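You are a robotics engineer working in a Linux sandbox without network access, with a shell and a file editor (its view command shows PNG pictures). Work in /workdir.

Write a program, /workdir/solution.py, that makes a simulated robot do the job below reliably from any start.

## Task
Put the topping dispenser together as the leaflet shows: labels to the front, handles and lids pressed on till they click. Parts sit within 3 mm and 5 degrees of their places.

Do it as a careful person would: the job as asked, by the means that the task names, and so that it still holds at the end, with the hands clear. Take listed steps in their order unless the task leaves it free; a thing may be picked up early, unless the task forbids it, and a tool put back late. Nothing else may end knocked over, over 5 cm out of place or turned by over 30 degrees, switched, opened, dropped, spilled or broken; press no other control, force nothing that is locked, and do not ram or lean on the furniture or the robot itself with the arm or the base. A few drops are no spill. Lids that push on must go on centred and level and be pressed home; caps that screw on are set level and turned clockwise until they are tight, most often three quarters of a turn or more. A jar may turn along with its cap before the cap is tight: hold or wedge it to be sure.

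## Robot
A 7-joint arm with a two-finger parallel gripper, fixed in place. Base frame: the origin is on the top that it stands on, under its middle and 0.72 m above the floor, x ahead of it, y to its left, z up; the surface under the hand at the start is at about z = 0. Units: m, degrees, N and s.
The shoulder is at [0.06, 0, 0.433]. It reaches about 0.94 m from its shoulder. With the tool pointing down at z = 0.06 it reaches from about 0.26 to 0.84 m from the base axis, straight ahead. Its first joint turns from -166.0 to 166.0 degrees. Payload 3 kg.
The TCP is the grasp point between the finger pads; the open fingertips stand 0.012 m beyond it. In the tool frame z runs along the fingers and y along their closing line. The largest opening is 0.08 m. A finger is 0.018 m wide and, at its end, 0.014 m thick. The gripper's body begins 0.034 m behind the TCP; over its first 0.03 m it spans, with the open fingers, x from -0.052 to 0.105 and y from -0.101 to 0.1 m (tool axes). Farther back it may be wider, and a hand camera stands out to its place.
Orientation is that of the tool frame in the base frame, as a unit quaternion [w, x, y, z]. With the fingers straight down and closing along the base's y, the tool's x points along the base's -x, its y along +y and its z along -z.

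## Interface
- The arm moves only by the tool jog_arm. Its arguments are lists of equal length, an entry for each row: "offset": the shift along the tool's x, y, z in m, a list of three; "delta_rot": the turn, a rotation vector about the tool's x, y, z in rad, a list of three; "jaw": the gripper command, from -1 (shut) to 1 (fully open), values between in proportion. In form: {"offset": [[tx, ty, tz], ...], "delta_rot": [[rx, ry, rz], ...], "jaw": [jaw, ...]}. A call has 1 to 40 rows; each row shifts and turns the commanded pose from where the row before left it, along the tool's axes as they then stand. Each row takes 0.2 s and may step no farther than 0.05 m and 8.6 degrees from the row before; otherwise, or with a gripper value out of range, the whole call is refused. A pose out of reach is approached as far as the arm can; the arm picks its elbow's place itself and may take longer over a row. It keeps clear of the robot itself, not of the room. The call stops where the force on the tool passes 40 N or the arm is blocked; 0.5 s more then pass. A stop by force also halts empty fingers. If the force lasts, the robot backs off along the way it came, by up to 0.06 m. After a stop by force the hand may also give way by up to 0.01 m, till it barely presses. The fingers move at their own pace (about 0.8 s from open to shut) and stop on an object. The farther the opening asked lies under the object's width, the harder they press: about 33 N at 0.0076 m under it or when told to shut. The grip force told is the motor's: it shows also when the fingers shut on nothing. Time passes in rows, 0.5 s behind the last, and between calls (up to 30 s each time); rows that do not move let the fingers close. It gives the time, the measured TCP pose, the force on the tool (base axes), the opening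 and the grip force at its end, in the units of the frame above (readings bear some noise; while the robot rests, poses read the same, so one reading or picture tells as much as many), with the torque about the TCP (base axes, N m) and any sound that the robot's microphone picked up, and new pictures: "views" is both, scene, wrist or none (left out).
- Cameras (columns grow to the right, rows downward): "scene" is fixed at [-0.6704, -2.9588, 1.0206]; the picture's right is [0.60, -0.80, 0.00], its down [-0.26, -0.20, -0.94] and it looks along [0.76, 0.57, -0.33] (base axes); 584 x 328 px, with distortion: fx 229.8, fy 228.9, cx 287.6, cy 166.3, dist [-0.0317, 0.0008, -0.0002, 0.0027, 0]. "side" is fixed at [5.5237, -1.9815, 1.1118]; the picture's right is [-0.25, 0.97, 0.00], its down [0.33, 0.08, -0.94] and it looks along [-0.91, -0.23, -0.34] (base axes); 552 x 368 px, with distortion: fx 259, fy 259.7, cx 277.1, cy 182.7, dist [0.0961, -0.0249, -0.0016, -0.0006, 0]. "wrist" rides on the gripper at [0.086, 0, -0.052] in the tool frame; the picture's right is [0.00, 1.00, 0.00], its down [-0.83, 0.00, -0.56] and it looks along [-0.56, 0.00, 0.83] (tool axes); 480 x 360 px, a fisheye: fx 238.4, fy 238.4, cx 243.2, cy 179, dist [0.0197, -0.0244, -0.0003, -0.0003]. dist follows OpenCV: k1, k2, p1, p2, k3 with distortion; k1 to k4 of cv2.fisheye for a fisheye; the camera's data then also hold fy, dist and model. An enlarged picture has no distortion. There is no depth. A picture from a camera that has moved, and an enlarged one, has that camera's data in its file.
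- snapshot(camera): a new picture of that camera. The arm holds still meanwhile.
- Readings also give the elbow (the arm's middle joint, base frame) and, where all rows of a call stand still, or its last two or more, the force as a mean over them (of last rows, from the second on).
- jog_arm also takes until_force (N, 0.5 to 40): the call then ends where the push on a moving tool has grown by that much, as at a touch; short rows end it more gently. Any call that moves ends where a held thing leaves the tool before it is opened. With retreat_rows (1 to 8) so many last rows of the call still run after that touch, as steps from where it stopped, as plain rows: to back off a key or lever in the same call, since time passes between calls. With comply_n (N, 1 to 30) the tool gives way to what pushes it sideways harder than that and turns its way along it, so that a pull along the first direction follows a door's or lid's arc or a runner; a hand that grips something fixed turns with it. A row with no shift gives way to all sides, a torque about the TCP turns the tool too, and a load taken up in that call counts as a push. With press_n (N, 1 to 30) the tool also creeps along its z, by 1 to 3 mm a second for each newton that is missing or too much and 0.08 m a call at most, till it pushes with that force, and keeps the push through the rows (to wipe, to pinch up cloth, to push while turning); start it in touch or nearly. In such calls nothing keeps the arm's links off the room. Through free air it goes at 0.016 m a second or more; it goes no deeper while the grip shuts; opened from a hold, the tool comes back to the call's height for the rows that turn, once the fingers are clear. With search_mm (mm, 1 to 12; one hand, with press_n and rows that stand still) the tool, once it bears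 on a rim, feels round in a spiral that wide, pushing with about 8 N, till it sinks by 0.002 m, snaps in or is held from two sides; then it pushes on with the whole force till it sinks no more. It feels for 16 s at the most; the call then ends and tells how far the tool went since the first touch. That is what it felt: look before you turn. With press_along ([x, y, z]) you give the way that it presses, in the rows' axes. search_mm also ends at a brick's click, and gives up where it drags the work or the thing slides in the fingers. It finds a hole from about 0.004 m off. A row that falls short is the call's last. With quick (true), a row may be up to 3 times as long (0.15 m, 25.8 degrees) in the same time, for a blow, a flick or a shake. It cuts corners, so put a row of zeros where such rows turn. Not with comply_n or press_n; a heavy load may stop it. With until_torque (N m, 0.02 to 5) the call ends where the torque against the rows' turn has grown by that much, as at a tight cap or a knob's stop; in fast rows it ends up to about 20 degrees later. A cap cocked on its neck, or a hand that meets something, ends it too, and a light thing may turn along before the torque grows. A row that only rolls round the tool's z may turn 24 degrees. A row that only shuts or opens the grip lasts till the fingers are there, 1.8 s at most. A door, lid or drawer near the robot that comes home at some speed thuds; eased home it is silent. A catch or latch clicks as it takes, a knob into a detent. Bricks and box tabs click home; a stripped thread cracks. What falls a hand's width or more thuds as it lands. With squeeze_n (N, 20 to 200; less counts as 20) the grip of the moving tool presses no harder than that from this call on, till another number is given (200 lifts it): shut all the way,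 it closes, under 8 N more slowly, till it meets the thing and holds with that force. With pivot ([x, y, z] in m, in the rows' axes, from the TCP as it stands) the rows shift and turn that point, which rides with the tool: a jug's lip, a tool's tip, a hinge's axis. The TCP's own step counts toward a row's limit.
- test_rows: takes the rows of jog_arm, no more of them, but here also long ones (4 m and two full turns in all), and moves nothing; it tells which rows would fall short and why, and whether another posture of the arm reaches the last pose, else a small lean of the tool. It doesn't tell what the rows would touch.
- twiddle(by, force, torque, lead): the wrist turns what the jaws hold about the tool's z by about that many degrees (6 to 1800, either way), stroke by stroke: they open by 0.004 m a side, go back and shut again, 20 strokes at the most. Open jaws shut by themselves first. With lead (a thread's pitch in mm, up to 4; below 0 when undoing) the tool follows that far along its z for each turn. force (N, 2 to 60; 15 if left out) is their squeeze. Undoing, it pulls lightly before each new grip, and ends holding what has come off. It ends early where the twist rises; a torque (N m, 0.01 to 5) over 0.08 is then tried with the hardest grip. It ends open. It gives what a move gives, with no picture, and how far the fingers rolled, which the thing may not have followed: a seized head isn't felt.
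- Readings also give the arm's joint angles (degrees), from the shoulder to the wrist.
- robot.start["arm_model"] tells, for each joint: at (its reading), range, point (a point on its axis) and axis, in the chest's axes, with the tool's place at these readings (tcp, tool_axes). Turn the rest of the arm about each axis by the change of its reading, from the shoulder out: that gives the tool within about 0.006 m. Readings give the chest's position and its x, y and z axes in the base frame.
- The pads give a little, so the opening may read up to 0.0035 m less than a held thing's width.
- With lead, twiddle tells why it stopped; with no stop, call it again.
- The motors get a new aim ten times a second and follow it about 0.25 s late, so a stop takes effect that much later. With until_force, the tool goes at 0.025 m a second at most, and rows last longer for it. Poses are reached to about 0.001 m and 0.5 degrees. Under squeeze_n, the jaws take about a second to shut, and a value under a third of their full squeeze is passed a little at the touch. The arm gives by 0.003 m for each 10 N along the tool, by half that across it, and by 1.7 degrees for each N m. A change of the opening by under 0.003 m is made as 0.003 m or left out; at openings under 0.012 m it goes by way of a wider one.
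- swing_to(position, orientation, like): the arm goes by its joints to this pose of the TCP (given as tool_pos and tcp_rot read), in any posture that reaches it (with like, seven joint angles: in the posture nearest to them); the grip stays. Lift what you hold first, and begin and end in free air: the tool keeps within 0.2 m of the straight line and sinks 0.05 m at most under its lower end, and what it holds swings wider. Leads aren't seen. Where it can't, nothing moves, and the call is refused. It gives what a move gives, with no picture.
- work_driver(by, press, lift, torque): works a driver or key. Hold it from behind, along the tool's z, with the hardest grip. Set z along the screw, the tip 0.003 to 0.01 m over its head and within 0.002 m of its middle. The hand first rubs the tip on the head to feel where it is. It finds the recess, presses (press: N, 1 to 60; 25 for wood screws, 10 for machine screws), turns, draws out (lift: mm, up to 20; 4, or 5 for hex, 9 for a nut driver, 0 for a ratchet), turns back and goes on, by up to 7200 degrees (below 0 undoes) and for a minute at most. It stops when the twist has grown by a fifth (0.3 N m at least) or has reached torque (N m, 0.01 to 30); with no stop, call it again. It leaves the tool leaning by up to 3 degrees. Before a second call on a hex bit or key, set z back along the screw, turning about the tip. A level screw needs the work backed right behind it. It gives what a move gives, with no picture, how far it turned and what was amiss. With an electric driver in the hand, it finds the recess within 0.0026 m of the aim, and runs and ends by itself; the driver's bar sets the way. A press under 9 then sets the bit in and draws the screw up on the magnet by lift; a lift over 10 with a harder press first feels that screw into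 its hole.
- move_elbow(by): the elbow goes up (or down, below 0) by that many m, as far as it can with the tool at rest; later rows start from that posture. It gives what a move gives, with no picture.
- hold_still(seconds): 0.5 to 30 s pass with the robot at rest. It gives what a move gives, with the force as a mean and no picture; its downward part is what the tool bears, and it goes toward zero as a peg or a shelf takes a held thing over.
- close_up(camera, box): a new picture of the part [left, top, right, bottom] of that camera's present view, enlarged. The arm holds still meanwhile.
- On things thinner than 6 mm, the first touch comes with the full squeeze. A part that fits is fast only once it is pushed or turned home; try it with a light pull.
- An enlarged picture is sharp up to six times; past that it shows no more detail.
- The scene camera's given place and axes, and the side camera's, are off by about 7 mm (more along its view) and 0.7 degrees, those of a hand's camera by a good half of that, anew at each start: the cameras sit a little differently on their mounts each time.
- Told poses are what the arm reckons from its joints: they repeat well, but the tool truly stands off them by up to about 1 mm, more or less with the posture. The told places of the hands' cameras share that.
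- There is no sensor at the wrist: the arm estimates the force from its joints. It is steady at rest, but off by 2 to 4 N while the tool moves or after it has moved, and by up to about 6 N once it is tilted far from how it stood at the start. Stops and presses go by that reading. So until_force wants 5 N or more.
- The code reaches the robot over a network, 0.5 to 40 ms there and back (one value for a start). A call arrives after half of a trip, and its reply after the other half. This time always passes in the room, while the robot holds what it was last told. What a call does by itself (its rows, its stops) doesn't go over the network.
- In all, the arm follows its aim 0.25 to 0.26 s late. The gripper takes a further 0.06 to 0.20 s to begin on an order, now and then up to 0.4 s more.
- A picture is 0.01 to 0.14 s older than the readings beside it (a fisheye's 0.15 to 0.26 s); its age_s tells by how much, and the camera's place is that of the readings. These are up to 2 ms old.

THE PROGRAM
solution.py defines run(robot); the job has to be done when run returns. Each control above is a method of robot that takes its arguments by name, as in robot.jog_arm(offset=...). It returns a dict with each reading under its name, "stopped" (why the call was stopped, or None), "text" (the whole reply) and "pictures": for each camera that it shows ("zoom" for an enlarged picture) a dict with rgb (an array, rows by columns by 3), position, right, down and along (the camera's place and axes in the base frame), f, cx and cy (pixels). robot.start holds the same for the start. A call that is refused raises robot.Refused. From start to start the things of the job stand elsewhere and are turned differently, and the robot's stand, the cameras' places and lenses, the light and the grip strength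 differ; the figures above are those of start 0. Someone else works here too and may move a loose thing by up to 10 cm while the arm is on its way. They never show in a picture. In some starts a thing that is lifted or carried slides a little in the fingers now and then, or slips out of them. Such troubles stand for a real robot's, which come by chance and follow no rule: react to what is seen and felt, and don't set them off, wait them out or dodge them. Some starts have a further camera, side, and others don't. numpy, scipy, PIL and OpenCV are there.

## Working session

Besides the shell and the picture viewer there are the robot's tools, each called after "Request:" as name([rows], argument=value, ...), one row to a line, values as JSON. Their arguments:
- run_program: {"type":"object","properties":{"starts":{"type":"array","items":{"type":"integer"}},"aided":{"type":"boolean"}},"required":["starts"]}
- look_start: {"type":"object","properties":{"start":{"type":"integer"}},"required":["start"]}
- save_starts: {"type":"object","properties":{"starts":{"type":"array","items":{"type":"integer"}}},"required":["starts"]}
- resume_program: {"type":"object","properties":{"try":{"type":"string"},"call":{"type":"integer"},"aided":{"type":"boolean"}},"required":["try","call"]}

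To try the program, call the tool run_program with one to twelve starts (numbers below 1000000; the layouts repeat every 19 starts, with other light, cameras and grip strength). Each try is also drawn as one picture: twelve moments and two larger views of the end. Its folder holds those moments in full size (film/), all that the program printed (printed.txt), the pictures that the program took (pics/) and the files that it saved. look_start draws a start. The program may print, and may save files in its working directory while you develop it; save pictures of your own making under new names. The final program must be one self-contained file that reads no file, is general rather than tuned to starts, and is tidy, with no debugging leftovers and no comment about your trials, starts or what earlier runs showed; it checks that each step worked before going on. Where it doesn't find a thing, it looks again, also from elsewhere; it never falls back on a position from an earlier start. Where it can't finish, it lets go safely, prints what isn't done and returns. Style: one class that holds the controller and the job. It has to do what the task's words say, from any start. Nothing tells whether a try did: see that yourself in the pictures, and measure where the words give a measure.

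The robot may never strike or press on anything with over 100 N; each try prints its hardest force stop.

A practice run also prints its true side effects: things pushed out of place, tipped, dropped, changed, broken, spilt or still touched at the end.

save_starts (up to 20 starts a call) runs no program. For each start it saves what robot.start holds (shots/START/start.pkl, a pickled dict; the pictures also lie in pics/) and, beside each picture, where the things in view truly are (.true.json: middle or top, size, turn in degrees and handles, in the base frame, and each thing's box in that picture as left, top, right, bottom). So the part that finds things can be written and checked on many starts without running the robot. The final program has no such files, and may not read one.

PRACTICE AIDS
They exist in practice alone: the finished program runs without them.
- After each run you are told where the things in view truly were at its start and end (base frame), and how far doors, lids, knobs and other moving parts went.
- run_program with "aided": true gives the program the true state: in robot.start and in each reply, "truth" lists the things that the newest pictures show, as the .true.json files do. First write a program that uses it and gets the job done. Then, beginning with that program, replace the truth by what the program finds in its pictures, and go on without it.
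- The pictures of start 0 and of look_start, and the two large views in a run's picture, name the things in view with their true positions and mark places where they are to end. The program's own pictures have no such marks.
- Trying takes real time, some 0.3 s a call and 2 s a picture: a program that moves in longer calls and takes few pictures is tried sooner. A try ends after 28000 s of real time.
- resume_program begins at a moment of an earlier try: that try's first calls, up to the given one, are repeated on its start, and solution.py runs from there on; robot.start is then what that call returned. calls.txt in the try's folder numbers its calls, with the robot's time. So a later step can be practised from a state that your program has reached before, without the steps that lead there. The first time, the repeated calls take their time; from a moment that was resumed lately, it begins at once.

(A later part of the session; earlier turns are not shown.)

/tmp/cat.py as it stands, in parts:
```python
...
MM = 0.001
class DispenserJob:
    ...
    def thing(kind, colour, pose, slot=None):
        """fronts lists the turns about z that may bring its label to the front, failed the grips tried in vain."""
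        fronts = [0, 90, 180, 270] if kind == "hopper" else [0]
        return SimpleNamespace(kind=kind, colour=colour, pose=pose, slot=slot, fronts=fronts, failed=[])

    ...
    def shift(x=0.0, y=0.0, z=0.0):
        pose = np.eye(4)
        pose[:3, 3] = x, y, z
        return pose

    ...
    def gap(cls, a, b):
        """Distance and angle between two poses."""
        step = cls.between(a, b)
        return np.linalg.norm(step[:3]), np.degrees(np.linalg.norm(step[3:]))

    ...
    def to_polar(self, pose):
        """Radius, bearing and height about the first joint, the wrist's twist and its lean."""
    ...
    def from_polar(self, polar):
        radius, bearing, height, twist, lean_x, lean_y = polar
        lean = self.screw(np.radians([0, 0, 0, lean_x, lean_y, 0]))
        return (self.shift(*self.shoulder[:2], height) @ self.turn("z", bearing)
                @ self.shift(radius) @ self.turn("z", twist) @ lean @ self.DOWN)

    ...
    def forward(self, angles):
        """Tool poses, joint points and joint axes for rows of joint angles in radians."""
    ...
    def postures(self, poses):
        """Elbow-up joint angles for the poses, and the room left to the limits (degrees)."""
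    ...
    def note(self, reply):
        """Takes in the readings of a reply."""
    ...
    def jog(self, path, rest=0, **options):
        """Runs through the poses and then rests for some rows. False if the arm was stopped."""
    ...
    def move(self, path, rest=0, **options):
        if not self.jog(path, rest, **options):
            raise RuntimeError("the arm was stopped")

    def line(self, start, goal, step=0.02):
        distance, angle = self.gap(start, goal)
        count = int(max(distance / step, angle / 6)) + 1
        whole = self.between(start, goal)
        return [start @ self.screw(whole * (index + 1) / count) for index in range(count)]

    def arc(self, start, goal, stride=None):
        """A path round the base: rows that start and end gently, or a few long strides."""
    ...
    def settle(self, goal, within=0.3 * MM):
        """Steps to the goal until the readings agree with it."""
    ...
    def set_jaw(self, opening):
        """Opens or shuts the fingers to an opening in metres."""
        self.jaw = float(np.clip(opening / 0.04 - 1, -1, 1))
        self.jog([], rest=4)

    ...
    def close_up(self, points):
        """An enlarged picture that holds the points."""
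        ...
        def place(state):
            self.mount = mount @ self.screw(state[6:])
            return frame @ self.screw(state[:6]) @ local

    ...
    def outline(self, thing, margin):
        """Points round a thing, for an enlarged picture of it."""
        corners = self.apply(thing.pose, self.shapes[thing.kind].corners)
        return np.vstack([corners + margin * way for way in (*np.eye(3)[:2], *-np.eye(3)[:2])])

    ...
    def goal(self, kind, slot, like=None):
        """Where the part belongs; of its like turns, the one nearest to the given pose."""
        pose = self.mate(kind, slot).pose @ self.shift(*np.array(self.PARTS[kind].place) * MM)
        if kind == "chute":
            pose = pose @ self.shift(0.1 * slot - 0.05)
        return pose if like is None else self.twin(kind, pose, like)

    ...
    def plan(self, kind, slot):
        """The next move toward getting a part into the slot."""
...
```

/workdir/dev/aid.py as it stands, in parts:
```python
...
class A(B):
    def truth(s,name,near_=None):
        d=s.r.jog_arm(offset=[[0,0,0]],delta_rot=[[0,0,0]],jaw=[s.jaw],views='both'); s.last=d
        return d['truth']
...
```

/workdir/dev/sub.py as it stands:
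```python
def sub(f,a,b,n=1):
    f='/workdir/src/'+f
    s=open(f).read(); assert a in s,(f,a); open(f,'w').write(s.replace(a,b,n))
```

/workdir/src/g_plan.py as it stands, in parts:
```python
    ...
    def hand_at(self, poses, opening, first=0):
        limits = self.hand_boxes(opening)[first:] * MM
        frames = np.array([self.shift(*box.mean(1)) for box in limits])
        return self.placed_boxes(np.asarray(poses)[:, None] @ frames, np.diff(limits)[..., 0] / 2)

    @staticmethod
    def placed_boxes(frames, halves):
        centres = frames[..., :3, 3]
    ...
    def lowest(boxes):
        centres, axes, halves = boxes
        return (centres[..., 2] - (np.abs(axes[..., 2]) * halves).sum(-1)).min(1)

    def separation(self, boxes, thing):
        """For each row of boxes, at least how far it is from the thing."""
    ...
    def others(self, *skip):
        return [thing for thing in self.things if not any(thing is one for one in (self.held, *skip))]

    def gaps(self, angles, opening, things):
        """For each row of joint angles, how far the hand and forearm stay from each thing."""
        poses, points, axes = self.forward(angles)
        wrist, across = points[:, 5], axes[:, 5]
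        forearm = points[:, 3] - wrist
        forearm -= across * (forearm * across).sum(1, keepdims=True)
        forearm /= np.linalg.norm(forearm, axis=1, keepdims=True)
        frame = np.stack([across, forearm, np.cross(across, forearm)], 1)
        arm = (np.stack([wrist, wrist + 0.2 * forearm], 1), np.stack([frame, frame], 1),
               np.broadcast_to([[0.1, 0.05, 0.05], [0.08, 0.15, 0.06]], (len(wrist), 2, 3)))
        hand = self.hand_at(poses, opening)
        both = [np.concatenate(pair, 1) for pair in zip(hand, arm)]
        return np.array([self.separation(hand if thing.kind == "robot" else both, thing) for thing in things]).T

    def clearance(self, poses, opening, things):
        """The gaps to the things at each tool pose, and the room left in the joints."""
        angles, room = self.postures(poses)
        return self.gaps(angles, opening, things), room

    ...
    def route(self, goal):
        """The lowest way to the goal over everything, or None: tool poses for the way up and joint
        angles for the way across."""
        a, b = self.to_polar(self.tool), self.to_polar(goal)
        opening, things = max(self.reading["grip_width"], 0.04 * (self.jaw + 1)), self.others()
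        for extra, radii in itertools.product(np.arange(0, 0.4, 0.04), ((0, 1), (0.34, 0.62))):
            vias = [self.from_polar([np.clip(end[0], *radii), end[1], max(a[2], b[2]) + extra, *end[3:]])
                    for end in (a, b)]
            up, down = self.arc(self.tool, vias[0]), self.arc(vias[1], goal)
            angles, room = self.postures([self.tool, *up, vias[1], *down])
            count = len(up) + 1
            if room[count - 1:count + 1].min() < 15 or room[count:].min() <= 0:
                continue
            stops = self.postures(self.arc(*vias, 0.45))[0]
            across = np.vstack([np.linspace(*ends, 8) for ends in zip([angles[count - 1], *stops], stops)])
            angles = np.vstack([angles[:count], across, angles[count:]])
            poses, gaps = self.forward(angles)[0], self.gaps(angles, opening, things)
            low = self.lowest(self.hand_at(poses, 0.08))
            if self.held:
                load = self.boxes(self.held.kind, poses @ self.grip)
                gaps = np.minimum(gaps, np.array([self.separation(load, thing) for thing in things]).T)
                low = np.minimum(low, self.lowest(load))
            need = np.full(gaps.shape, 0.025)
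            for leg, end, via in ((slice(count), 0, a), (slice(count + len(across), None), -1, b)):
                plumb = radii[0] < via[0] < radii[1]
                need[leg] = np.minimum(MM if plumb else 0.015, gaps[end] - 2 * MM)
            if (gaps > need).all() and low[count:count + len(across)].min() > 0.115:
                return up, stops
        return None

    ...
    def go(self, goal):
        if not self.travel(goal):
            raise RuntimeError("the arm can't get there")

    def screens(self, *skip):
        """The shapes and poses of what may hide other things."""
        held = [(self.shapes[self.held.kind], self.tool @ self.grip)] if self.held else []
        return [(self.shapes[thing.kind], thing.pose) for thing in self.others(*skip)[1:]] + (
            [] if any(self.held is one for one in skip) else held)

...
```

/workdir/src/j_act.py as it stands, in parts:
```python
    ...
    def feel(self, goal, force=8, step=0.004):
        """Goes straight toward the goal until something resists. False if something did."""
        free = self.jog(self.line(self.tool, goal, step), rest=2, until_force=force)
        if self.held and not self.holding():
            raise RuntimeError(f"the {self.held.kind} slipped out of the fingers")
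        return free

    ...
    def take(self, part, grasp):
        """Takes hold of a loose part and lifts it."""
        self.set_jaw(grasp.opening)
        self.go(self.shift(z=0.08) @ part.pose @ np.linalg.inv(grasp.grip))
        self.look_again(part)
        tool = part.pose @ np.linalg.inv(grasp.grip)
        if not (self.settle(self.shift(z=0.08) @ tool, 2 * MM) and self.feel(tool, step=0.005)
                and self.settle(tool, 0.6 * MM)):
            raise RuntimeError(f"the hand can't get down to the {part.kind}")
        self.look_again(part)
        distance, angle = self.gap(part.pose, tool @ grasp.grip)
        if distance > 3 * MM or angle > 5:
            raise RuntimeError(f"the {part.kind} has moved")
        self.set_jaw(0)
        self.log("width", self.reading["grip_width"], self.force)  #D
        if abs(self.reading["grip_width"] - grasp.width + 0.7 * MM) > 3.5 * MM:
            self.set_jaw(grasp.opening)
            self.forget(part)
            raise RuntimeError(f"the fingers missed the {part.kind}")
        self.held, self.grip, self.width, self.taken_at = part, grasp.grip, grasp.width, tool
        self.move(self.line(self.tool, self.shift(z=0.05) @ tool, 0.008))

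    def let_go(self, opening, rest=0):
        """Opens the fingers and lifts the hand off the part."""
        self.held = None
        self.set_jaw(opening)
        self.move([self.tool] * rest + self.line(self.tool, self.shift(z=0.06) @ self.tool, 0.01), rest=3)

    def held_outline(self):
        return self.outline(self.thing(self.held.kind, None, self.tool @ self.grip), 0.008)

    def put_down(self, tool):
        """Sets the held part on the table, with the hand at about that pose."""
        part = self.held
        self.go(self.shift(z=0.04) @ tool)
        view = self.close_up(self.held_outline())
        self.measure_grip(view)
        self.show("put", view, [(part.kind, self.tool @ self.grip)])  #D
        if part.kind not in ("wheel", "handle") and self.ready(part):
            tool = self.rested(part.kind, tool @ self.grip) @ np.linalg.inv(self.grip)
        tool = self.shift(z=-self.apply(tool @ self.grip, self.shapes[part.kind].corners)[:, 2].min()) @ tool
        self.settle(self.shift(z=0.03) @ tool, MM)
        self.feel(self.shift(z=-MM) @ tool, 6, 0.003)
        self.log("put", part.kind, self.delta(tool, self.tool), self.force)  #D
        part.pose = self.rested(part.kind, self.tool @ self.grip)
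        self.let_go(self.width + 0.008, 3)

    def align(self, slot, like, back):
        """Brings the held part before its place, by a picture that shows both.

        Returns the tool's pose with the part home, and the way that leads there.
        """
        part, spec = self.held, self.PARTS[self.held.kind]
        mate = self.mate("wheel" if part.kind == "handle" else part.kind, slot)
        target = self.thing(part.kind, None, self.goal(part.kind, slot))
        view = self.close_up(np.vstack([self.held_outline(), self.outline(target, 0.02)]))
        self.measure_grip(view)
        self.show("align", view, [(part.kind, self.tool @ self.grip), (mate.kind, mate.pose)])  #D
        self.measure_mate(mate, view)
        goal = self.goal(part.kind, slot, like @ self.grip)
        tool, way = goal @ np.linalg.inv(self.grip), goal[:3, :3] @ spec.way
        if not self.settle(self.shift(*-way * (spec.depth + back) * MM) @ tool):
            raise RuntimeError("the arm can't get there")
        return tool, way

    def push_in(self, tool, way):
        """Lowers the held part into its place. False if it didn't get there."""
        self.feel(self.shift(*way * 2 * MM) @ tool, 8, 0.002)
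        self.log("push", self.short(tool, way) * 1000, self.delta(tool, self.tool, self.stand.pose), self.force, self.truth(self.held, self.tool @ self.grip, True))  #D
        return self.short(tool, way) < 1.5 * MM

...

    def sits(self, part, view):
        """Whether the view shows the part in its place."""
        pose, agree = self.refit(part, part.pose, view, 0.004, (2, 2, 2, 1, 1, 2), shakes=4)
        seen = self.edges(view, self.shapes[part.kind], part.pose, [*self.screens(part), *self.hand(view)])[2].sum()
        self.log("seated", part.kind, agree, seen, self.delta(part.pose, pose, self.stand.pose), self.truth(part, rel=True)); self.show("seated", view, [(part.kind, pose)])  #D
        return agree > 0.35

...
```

View /tmp/a.png

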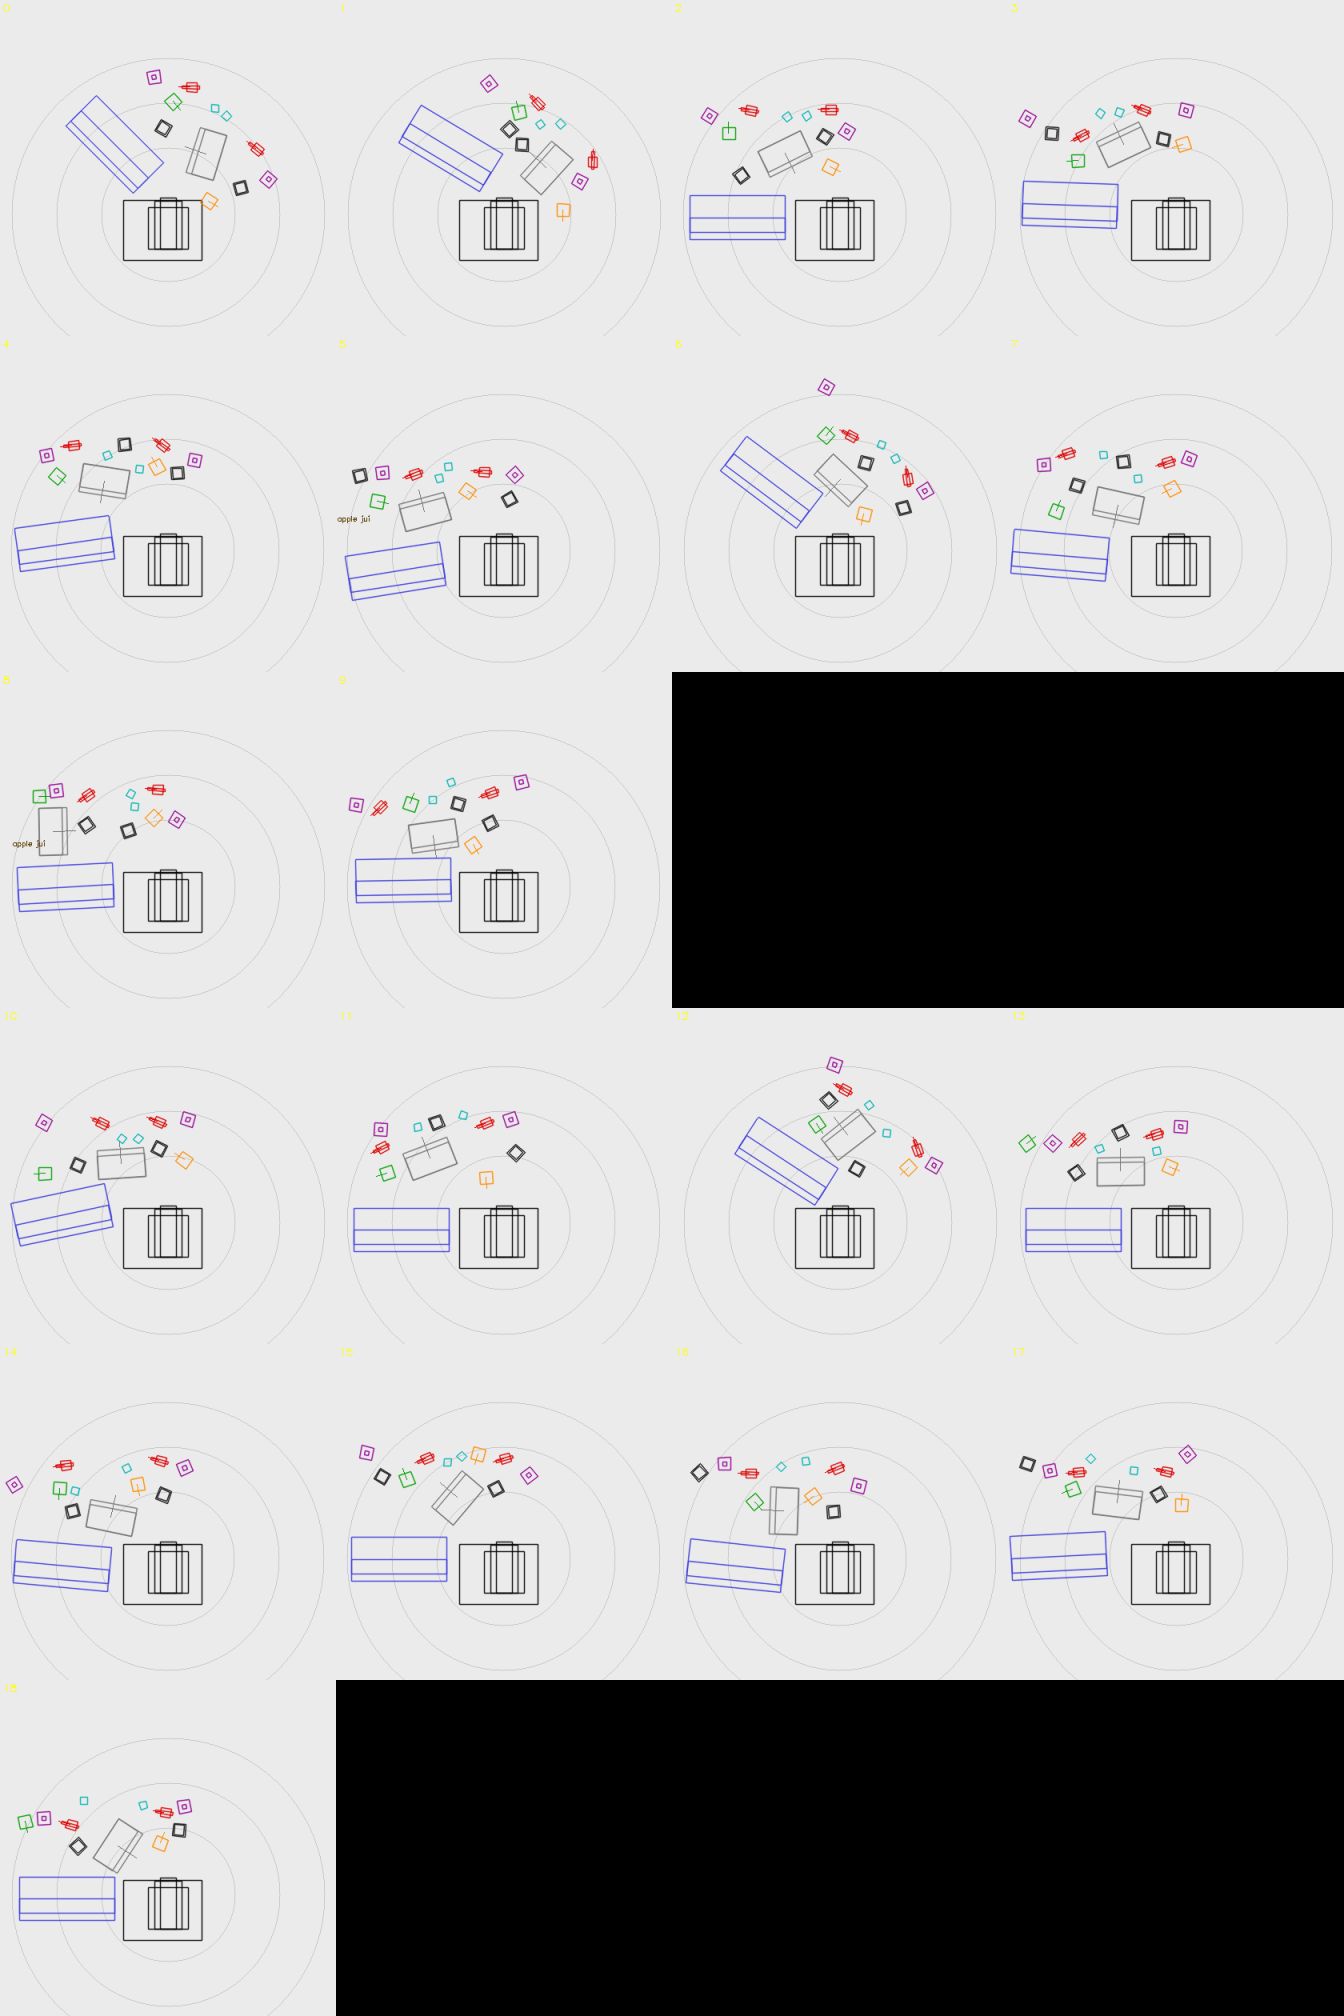

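```bash
cd /workdir && python3 - <<'E'
import sys; sys.path.insert(0,'dev')
from sub import sub
# laden boxes
sub('g_plan.py','''    @staticmethod
    def placed_boxes(''','''    def laden(self, poses, opening):
        """The boxes round the hand and round what it holds."""
        hand = self.hand_at(poses, opening)
        if not self.held:
            return hand
        return [np.concatenate(pair, 1) for pair in zip(hand, self.boxes(self.held.kind, poses @ self.grip))]

    @staticmethod
    def placed_boxes(''')
sub('g_plan.py','''        """For each row of joint angles, how far the hand and forearm stay from each thing."""''','''        """For each row of joint angles, how far the hand, its load and the forearm stay from each thing."""''')
sub('g_plan.py','''        hand = self.hand_at(poses, opening)
        both =''','''        hand = self.laden(poses, opening)
        both =''')
sub('g_plan.py','''            if room[count - 1:count + 1].min() < 15 or room[count:].min() <= 0:
                continue''','''            if (room[count - 1:count + 1] < np.minimum(15, room[[0, -1]] - 1)).any() or room[count:].min() <= 0:
                continue''')
sub('g_plan.py','''            poses, gaps = self.forward(angles)[0], self.gaps(angles, opening, things)
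            low = self.lowest(self.hand_at(poses, 0.08))
            if self.held:
                load = self.boxes(self.held.kind, poses @ self.grip)
                gaps = np.minimum(gaps, np.array([self.separation(load, thing) for thing in things]).T)
                low = np.minimum(low, self.lowest(load))
''','''            gaps, low = self.gaps(angles, opening, things), self.lowest(self.laden(self.forward(angles)[0], 0.08))
''')
sub('g_plan.py','''    def screens(self, *skip):''','''    def headroom(self, poses, goal):
        """The lowest heights, first rising and then falling, at which the held part passes through the poses."""
        things, heights = self.others()[1:], np.arange(0.02, 0.45, 0.015)
        grid = np.repeat(poses[:, None], len(heights), 1)
        grid[..., 2, 3] = heights
        boxes = self.laden(np.array([self.tool, goal, *grid.reshape(-1, 4, 4)]), self.width)
        gaps = np.array([self.separation(boxes, thing) for thing in things] + [self.lowest(boxes)]).T
        rows = np.arange(len(poses))[:, None]
        margins = np.minimum(gaps[0] + 4 * MM * rows, gaps[1] + 4 * MM * rows[::-1]).clip(8 * MM, 0.02)
        tight = (gaps[2:].reshape(len(poses), len(heights), -1) < margins[:, None]).any(2)
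        need = ndimage.maximum_filter1d(np.where(tight, heights + 0.015, heights[0]).max(1), 3)
        need[[0, -1]] = np.maximum(need[[0, -1]], (self.tool[2, 3], goal[2, 3]))
        return np.minimum(np.maximum.accumulate(need), np.maximum.accumulate(need[::-1])[::-1])

    def low_way(self, goal):
        """Tool poses that keep the held part as low over the table as can be on its way to the goal, or None."""
        a, b = self.to_polar(self.tool), self.to_polar(goal)
        shares = np.linspace(0, 1, len(self.arc(self.tool, goal)) + 2)[:, None]
        swell, ways = np.sin(np.pi * shares), []
        for bend in ((0, 0), (-0.06, 0), (-0.12, 0), (0.06, 0), (0, -10), (0, 10)):
            polar = a + shares * (b - a)
            least = np.minimum(polar[:, 0] + 0.1 * swell[:, 0], 0.33)
            polar[:, :2] += swell * bend
            polar[:, 0] = np.maximum(polar[:, 0], least)
            poses = np.array([self.from_polar(row) for row in polar])
            poses[:, 2, 3] = self.headroom(poses, goal)
            outside = (poses[:, :2, 3] @ self.table[:, :2].T + self.table[:, 2] + 0.04).max(1).clip(0)
            steps = np.linalg.norm(np.diff(poses[:, :2, 3], axis=0), axis=1) + 0.02
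            ways.append((steps @ (poses[:, 2, 3] + 3 * outside)[1:], poses))
        for _, poses in sorted(ways, key=lambda entry: entry[0]):
            gaps, room = self.clearance(poses, self.width, self.others()[1:])
            if gaps.min() > 5 * MM and room.min() > 0:
                return [row for ends in zip([self.tool, *poses], [*poses, goal]) for row in self.line(*ends, 0.03)]
        return None

    def carry(self, goal):
        """Brings the held part to the goal."""
        way = self.low_way(goal)
        self.log("carry", None if way is None else np.array([pose[2, 3] for pose in way]) * 100 // 1)  #D
        if way is not None:
            self.move(way, rest=3)
            self.note(self.robot.move_elbow(by=0.3))
            if np.abs(np.degrees(self.postures([goal])[0][0]) - self.reading["joint angles"]).max() > 40: self.log("drifted", self.reading["joint angles"], np.degrees(self.postures([goal])[0][0]).round())  #D
        if way is None or self.gap(self.tool, goal)[0] > 0.02 or not self.settle(goal, 2 * MM):
            self.log("HIGH CARRY")  #D
            self.go(goal)

    def screens(self, *skip):''')
sub('j_act.py','''self.move(self.line(self.tool, self.shift(z=0.05) @ tool, 0.008))''','''self.move(self.line(self.tool, self.shift(z=0.02) @ tool, 0.006))''')
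sub('j_act.py','''        self.go(self.shift(z=0.04) @ tool)
        view = self.close_up(self.held_outline())''','''        self.carry(self.shift(z=0.03) @ tool)
        view = self.close_up(self.held_outline())''')
sub('j_act.py','''self.settle(self.shift(z=0.03) @ tool, MM)''','''self.settle(self.shift(z=0.02) @ tool, MM)''')
sub('j_act.py','''        Returns the tool's pose with the part home, and the way that leads there.
''','''        Returns the tool's pose with the part home.
''')
sub('j_act.py','''        goal = self.goal(part.kind, slot, like @ self.grip)
        tool, way = goal @ np.linalg.inv(self.grip), goal[:3, :3] @ spec.way
        if not self.settle(self.shift(*-way * (spec.depth + back) * MM) @ tool):
            raise RuntimeError("the arm can't get there")
        return tool, way
''','''        tool = self.goal(part.kind, slot, like @ self.grip) @ np.linalg.inv(self.grip)
        if not self.settle(self.before(tool, back)):
            raise RuntimeError("the arm can't get there")
        return tool
''')
sub('j_act.py','''        part, spec = self.held, self.PARTS[self.held.kind]
        mate = self.mate("wheel"''','''        part = self.held
        mate = self.mate("wheel"''')
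sub('j_act.py','''    def align(self, slot, like, back):''','''    def way(self):
        """The direction in which the held part goes home."""
        return self.stand.pose[:3, :3] @ self.PARTS[self.held.kind].way

    def before(self, tool, back):
        """The tool's pose with the held part drawn out of its place and that many mm farther."""
        return self.shift(*-self.way() * (self.PARTS[self.held.kind].depth + back) * MM) @ tool

    def short(self, tool):
        return (tool[:3, 3] - self.tool[:3, 3]) @ self.way()

    def align(self, slot, like, back):''')
s=open('src/j_act.py').read()
a=s.index('    def push_in('); b=s.index('    def sits(')
s=s[:a]+'''    def push_in(self, tool):
        """Lowers the held part into its place. False if it didn't get there."""
        self.feel(self.shift(*self.way() * 4 * MM) @ tool, 8, 0.002)
        self.log("push", self.short(tool) * 1000, self.delta(tool, self.tool, self.stand.pose), self.force, self.truth(self.held, self.tool @ self.grip, True))  #D
        return self.short(tool) < min(0.45 * self.PARTS[self.held.kind].depth, 6) * MM

    def press(self, limit, count):
        """Presses on step by step, up to the limit (N), until there is a click. False if none came."""
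        for _ in range(count):
            if "snap" in self.heard or -self.force @ self.way() > limit:
                break
            stopped = not self.jog([self.shift(*self.way() * 1.5 * MM) @ self.tool], rest=3)
            self.log("press", self.force)  #D
            if stopped:
                break
        return "snap" in self.heard

    def push_handle(self, tool):
        """Presses the held handle onto its shaft, which slides back by its play, and draws that forward again."""
        home = self.shift(*self.way() * self.PLAY) @ tool
        self.feel(self.shift(*self.way() * 2 * MM) @ home, 7, 0.002)
        self.log("push", self.short(home) * 1000, self.delta(home, self.tool, self.stand.pose), self.force, self.heard, self.truth(self.held, self.tool @ self.grip, True))  #D
        clicked = "snap" in self.heard or self.short(home) < 5 * MM and self.press(11, 3)
        if clicked:
            self.settle(tool)
        return clicked

    def push_lid(self, tool):
        """Presses the held lid onto its hopper; if it sticks half way in, it is let fall level first."""
        self.push_in(tool)
        if 2.5 * MM < self.short(tool) < 5 * MM:
            self.set_jaw(self.width + 0.005)
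            self.set_jaw(0)
        clicked = self.short(tool) < 5 * MM and self.press(45, 14)
        self.jog([self.shift(z=self.GIVE * max(0, self.force[2])) @ self.tool], rest=3)
        return clicked

    def seat(self, plan):
        """Fits the held part into its slot and lets go of it."""
        part = self.held
        push = {"handle": self.push_handle, "lid": self.push_lid}.get(part.kind, self.push_in)
        self.carry(self.before(plan.tool, 15))
        self.align(plan.slot, plan.tool, 5)
        for _ in range(4):
            tool = self.align(plan.slot, plan.tool, 2)
            self.heard = ""
            if push(tool):
                break
            self.move(self.line(self.tool, self.before(tool, 8), 0.004), rest=3)
        else:
            raise RuntimeError(f"the {part.kind} doesn't go in")
        part.slot = plan.slot
        part.pose = self.goal(part.kind, plan.slot)
        self.let_go(self.width + 0.01)
        self.sits(part, self.close_up(self.outline(part, 0.015)))

'''+s[b:]
open('src/j_act.py','w').write(s)
E
grep -n "mate \|push" runs/020_start{3,9}/log.txt | cut -c1-200 | head -120
```

```text
runs/020_start3/log.txt:53: 278  148 mate stand 0.692 [0.5 0.2 -1.30 0 0 0] T[-1.60 0.1 -1.60] y-0.2 t0
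runs/020_start3/log.txt:56: 288  154 mate stand 0.71 [-0.1 0.1 -0.1 0 0 -0.4] T[-1.70 -0 -1.70] y-0.6 t0
runs/020_start3/log.txt:58: 307  164 push 1.01 [-0.4 -0.2 1.00 0.1 -0.3 0.1] [-0.5 0.3 -0.2] T[-1.20 -0.8 -0.5] y-0.5 t0 rel[-49.30 3.10 119.00] -180
runs/020_start3/log.txt:69: 336  187 mate stand 0.742 [0.2 -0 0.1 0 0 0.3] T[-1.80 0.2 -1.70] y-0.3 t0
runs/020_start3/log.txt:72: 346  194 mate stand 0.751 [-0.3 0.2 -0.1 0 0 -0.1] T[-1.80 -0.1 -1.80] y-0.4 t0
runs/020_start3/log.txt:74: 357  200 push 1.40 [-0.2 -0.1 1.40 -0.1 -0 -0] [0.7 -0.2 0.6] T[-0.9 0.1 -0.2] y-0.4 t0 rel[50.00 3.20 119.00] 0
runs/020_start3/log.txt:85: 384  226 mate chute 0.926 [0.1 -0.7 0.4 0 0 0.1] T[-0.8 -0.3 -1.10] y-0.3 t0
runs/020_start3/log.txt:88: 392  231 mate chute 0.866 [-0.1 -0.1 0.2 0 0 -0] T[-0.7 -0.3 -0.9] y-0.3 t0
runs/020_start3/log.txt:90: 407  243 push 0.279 [0.1 1.10 0.3 0.1 -0.1 0.1] [0 -0.4 0.4] T[-1.30 0.2 -0.5] y-0.2 t91 rel[-50.00 -3.20 130.00] 0
runs/020_start3/log.txt:130: 555  392 mate chute 0.86 [0.1 0.2 -0.1 0 0 -0.1] T[-0.7 0.5 -1.00] y-0.4 t0
runs/020_start3/log.txt:133: 563  398 mate chute 0.872 [-0.4 -0.2 0.1 0 0 -0] T[-0.4 0.3 -0.9] y-0.4 t0
runs/020_start3/log.txt:135: 576  410 push 0.156 [-0.1 -0.5 0.2 -0 -0.1 0.1] [1.40 0.5 0.5] T[-1.50 -0.7 -0.6] y-0.3 t91 rel[50.30 -5.80 130.00] 0
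runs/020_start3/log.txt:155: 646  478 mate chute 0.862 [0.6 0.5 0.8 0 0 0.3] T[-1.50 -0.3 -0] y-0.1 t0
runs/020_start3/log.txt:158: 654  484 mate chute 0.812 [-0.2 0.3 0 0 0 -0] T[-1.60 -0.6 -0] y-0.2 t0
runs/020_start3/log.txt:160: 665  493 push -0.78 [-0 0.8 -0.4 0 -0 -0.1] [2.02 1.34 0.86] snap T[-2.00 -0.7 -0.3] y-0.3 t90 rel[-49.50 -37.60 130.00] 0
runs/020_start3/log.txt:180: 740  566 mate chute 0.839 [-0.2 -0.5 0.1 0 0 -0.1] T[-1.20 0.2 0.1] y-0.3 t0
runs/020_start3/log.txt:183: 747  572 mate chute 0.804 [0.1 0.5 0 0 0 -0] T[-1.70 0.1 0.2] y-0.3 t0
runs/020_start3/log.txt:185: 758  580 push -0.301 [-0.1 0.3 0.1 -0.3 0.2 -0.1] [4.06 1.54 -0.2] snap T[-0.6 0.1 -0.6] y-0.3 t90 rel[50.20 -36.70 131.00] 0
runs/020_start3/log.txt:197: 793  613 mate chute 0.786 [-0.1 -1.00 -1.20 0 0 0.5] T[-0.8 0.6 -1.00] y0.2 t0
runs/020_start3/log.txt:200: 801  619 mate chute 0.851 [-0.3 0.1 -0.1 0 0 -0] T[-0.8 0.3 -1.10] y0.2 t0
runs/020_start3/log.txt:202: 811  628 push 0.544 [0.1 0.1 0.5 -0.2 0 -0.2] [-2.54 -0.94 7.80] T[-0.8 0.4 -0.9] y0.0 t0 rel[-50.20 3.50 199.00] 0
runs/020_start3/log.txt:217: 846  665 mate chute 0.853 [0.2 -0.7 0.1 0 0 -0.4] T[0.2 0.3 -1.00] y-0.2 t0
runs/020_start3/log.txt:220: 853  670 mate chute 0.865 [0.2 0.1 -0.1 0 0 0] T[0 0.5 -1.10] y-0.2 t0
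runs/020_start3/log.txt:222: 861  675 push 0.479 [-0.3 -0.2 0.5 -0 0.1 0.1] [1.00 -0.8 1.00] T[-0.6 0.3 -1.10] y-0.1 t0 rel[50.00 3.20 199.00] 0
runs/020_start3/log.txt:238: 913  730 mate hopper 0.819 [-0.1 -0.1 0.5 0 0 0.1] T[-0.9 0.6 -1.10] y-0.0 t0
runs/020_start3/log.txt:241: 921  736 mate hopper 0.814 [-0 -0.1 -0.1 0 0 -0] T[-0.7 0.6 -1.10] y-0.0 t0
runs/020_start3/log.txt:242: 931  744 push 0.627 [-0.3 -0.5 0.6 -0.1 -0.1 0.1] [-0.01 -3.46 6.70] T[0.8 -0.5 -1.20] y0.0 t0 rel[-48.90 4.00 253.00] -90
runs/020_start3/log.txt:256: 971  779 mate hopper 0.908 [-0.8 -0.6 0.3 0 0 -0] T[-0.1 -0.2 -0.8] y-0.1 t0
runs/020_start3/log.txt:259: 978  785 mate hopper 0.82 [-0 0.4 -0.2 0 0 0] T[-0.4 -0.4 -1.00] y-0.0 t0
runs/020_start3/log.txt:261: 987  793 push 0.44 [0.7 0 0.4 -0.3 -0.4 -0.1] [-0.6 -2.05 4.87] T[-0.7 -0.6 -1.20] y-0.1 t1 rel[50.90 2.70 253.00] -180
runs/020_start9/log.txt:69: 349  234 mate stand 0.794 [-0.2 -0.2 0.1 0 0 0.1] T[0.4 1.00 -0.2] y-0.3 t0
runs/020_start9/log.txt:72: 359  240 mate stand 0.825 [0.2 -0.1 -0.2 0 0 0] T[0.3 0.8 -0.4] y-0.3 t0
runs/020_start9/log.txt:74: 371  250 push 0.197 [-0.2 0.3 0.2 -0.2 -0.1 -0.1] [-1.50 -0.6 2.90] T[-0.1 0.7 0] y-0.5 t1 rel[49.90 3.10 119.00] 0
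runs/020_start9/log.txt:85: 402  279 mate stand 0.889 [-0.3 0.2 -0.5 0 0 -0.2] T[0.5 1.10 -1.00] y-0.5 t0
runs/020_start9/log.txt:88: 412  285 mate stand 0.929 [-0.1 -0.2 -0.2 0 0 -0] T[0.3 1.20 -1.20] y-0.5 t0
runs/020_start9/log.txt:90: 426  295 push 0.669 [0.3 -0.1 0.7 0.1 0.1 0.2] [-0.6 0 1.50] T[0.4 0.9 -0.2] y-0.3 t0 rel[-50.10 3.00 119.00] 0
runs/020_start9/log.txt:101: 455  324 mate chute 0.861 [-0.3 -0.1 0.1 0 0 0.1] T[0.3 1.20 -0.8] y-0.4 t0
runs/020_start9/log.txt:104: 463  330 mate chute 0.872 [0.1 0.1 0 0 0 0] T[0.5 1.10 -0.8] y-0.4 t0
runs/020_start9/log.txt:105: 478  342 push -0.114 [-0.5 -0.4 -0.1 0.1 0.2 0.2] [-0.68 -1.65 1.37] T[0.1 1.80 -0.7] y-0.2 t90 rel[49.80 -5.00 130.00] 0
runs/020_start9/log.txt:116: 507  371 mate chute 0.856 [0 -0.3 0.3 0 0 0.1] T[-0 1.20 -0.5] y-0.3 t0
runs/020_start9/log.txt:119: 514  377 mate chute 0.866 [0.1 -0.1 -0.2 0 0 -0.1] T[-0.1 1.10 -0.7] y-0.4 t0
runs/020_start9/log.txt:121: 530  389 push -0.531 [-0.2 -0.1 -0.5 0.1 0.1 0.1] [0.1 -0.3 1.40] T[-0.2 1.40 -1.10] y-0.3 t90 rel[-50.10 -4.10 130.00] 0
runs/020_start9/log.txt:147: 638  492 mate chute 0.858 [-0.4 0.9 0.6 0 0 0.1] T[1.10 1.50 -0.1] y-0.3 t0
runs/020_start9/log.txt:150: 645  498 mate chute 0.8 [0.1 -0.4 -0.2 0 0 -0] T[0.6 1.40 -0.3] y-0.3 t0
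runs/020_start9/log.txt:152: 656  506 push -1.03 [-0 1.00 0.6 -0.3 -0.2 0.2] [-3.45 0.46 1.30] snap T[0.9 1.10 -0.6] y-0.1 t90 rel[49.20 -38.20 131.00] -180
runs/020_start9/log.txt:174: 730  580 mate chute 0.828 [1.50 -0.4 0 0 0 -1.20] T[0 -0.1 -0.3] y-1.5 t0
runs/020_start9/log.txt:177: 738  585 mate chute 0.885 [0.8 -0.6 0 0 0 -2.40] T[-0.5 -0.9 -0.3] y-3.9 t0
runs/020_start9/log.txt:179: 749  594 push -0.924 [-0.4 0.9 0.2 -0.4 -0.1 0.1] [-5.36 1.83 1.53] snap T[0.4 0.6 -0] y-0.8 t89 rel[-51.80 -38.20 130.00] 177
runs/020_start9/log.txt:212: 839  686 mate chute 0.705 [-1.60 7.90 1.60 0 0 1.70] T[1.50 0.6 1.30] y-2.1 t0
runs/020_start9/log.txt:215: 848  692 mate chute 0.747 [-0.2 -0.5 -2.00 0 0 1.70] T[1.00 0.7 -0.7] y-0.4 t0
runs/020_start9/log.txt:217: 857  699 push 0.337 [0.1 -0.4 0.3 -0.1 0 -0.4] [-0.3 -0.5 0.5] T[-0.5 0.6 -0.7] y0.2 t0 rel[49.90 3.10 199.00] -1
runs/020_start9/log.txt:229: 887  729 mate chute 0.866 [-0 -0.3 0.1 0 0 -0.8] T[0.5 1.80 -0.5] y-0.2 t0
runs/020_start9/log.txt:232: 897  735 mate chute 0.892 [0.4 -0.3 -0.4 0 0 -0.1] T[0.3 1.40 -0.9] y-0.3 t0
runs/020_start9/log.txt:234: 908  743 push 0.428 [-0.2 -0.2 0.4 0.2 0.1 0.1] [-0.18 -0.55 9.11] T[0.2 0.6 -0.9] y-0.2 t0 rel[-50.10 3.00 199.00] -1
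runs/020_start9/log.txt:267: 998  844 mate hopper 0.736 [-0.4 2.10 0.4 0 0 0.7] T[-0 0.7 -0.8] y0.4 t0
runs/020_start9/log.txt:270:1008  850 mate hopper 0.844 [-0.2 -0.4 0.2 0 0 -0.1] T[-0.4 0.9 -0.7] y0.3 t0
runs/020_start9/log.txt:272:1018  858 push 5.51 [0.1 0.8 5.50 0.1 0.3 0.1] [-0.5 -0.3 1.10] T[1.40 0.9 0.2] y-0.6 t11 rel[49.80 2.10 257.00] 90
runs/020_start9/log.txt:275:1024  860 mate hopper 0.84 [0.1 -0.1 -0.2 0 0 0.7] T[-0.5 0.8 -0.9] y-0.0 t0
runs/020_start9/log.txt:277:1033  868 push 5.12 [-0.3 0.3 5.10 0.3 0.3 -0.1] [1.30 1.60 1.20] T[1.80 1.10 -0.4] y-1.1 t12 rel[49.60 1.10 257.00] 91
runs/020_start9/log.txt:280:1040  871 mate hopper 0.831 [-0.3 0.2 0.1 0 0 -0.2] T[-0.3 1.00 -0.8] y-0.2 t0
runs/020_start9/log.txt:282:1053  878 push 5.51 [-0.7 0.3 5.50 0.2 0 0.1] [-1.00 -1.10 1.70] T[1.80 0.8 0.1] y-0.2 t12 rel[48.60 1.20 257.00] 90
runs/020_start9/log.txt:285:1060  881 mate hopper 0.849 [-0.2 0 0.1 0 0 0] T[-0.3 1.30 -0.7] y-0.2 t0
runs/020_start9/log.txt:287:1073  888 push 5.19 [-0.9 -0.2 5.20 0.2 0.1 -0] [0.7 -0.1 0.7] T[2.30 1.20 -0.1] y-0.2 t12 rel[48.50 0.3 257.00] 90
runs/020_start9/log.txt:315:1184 1008 mate hopper 0.842 [0.6 0 -0.3 0 0 0.1] T[-0.2 0.7 -1.00] y-0.1 t0
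runs/020_start9/log.txt:318:1190 1014 mate hopper 0.841 [-0.1 0 0.2 0 0 0.1] T[-0.2 0.9 -0.8] y-0.1 t0
runs/020_start9/log.txt:320:1198 1021 push 7.55 [-0.7 0.5 7.60 0.1 0.2 -0.2] [-0.1 -0.2 1.80] T[0.2 0.6 0.1] y-4.2 t0 rel[48.90 3.20 259.00] 94
runs/020_start9/log.txt:323:1203 1024 mate hopper 0.86 [0.3 -0.4 -0.1 0 0 0.3] T[0.4 0.6 -0.9] y0.2 t0
runs/020_start9/log.txt:325:1211 1031 push 2.81 [0.1 0.8 2.80 0 0.1 -0] [1.00 0.7 2.30] T[2.20 1.60 -3.80] y0.2 t2 rel[50.60 1.00 258.00] 90
runs/020_start9/log.txt:341:1251 1053 mate hopper 0.804 [-0.3 0.4 0 0 0 0.1] T[-0.2 0.9 -0.9] y0.3 t0
runs/020_start9/log.txt:343:1259 1060 push 5.82 [-0 0.8 5.80 0.3 -0.1 -0.1] [-0.9 2.20 1.70] T[5.70 3.00 -2.70] y-2.8 t10 rel[51.20 -2.10 260.00] 93
runs/020_start9/log.txt:346:1263 1063 mate hopper 0.811 [0.2 -0.3 -0.2 0 0 0.1] T[0.6 0.6 -1.10] y0.4 t0
runs/020_start9/log.txt:348:1271 1070 push 5.33 [-0.1 0.4 5.30 0.4 0 -0.1] [0.5 0.7 2.30] T[6.10 2.80 -2.40] y-2.7 t10 rel[51.10 -3.10 259.00] 93
runs/020_start9/log.txt:362:1321 1122 mate hopper 0.888 [0.1 0.3 0.5 0 0 -0.2] T[-0.1 0.6 -0.6] y0.2 t0
runs/020_start9/log.txt:365:1328 1128 mate hopper 0.872 [-0.1 0.2 -0.1 0 0 -0] T[0.1 0.7 -0.6] y0.2 t0
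runs/020_start9/log.txt:367:1336 1136 push 5.54 [0 0.5 5.50 -0.1 0 -0] [-0.4 0 2.10] T[-0.4 0.7 -0.7] y-1.9 t2 rel[50.10 4.10 258.00] -178
runs/020_start9/log.txt:370:1342 1139 mate hopper 0.886 [-0.2 -0.2 -0.1 0 0 0.4] T[0.9 0.9 -0.8] y0.5 t0
runs/020_start9/log.txt:372:1352 1147 push 1.22 [-0.2 -0.2 1.20 0.5 0.4 -0] [-0.7 1.20 2.80] T[-1.20 1.20 -0.2] y-1.5 t1 rel[50.10 4.10 253.00] -178
runs/020_start9/log.txt:394:1420 1207 mate hopper 0.936 [0.1 1.50 0.4 0 0 -1.50] T[0.6 0.9 -0.4] y-0.0 t0
runs/020_start9/log.txt:397:1428 1212 mate hopper 0.924 [-0.1 0.3 1.20 0 0 -0.2] T[0.9 1.10 0.8] y-0.3 t0
runs/020_start9/log.txt:399:1439 1220 push -1.76 [0.1 -0.1 -1.80 -0 -0.1 0.3] [-1.87 -0.95 6.35] T[0.8 0.9 -1.60] y0.0 t1 rel[-50.10 3.00 253.00] 89
```

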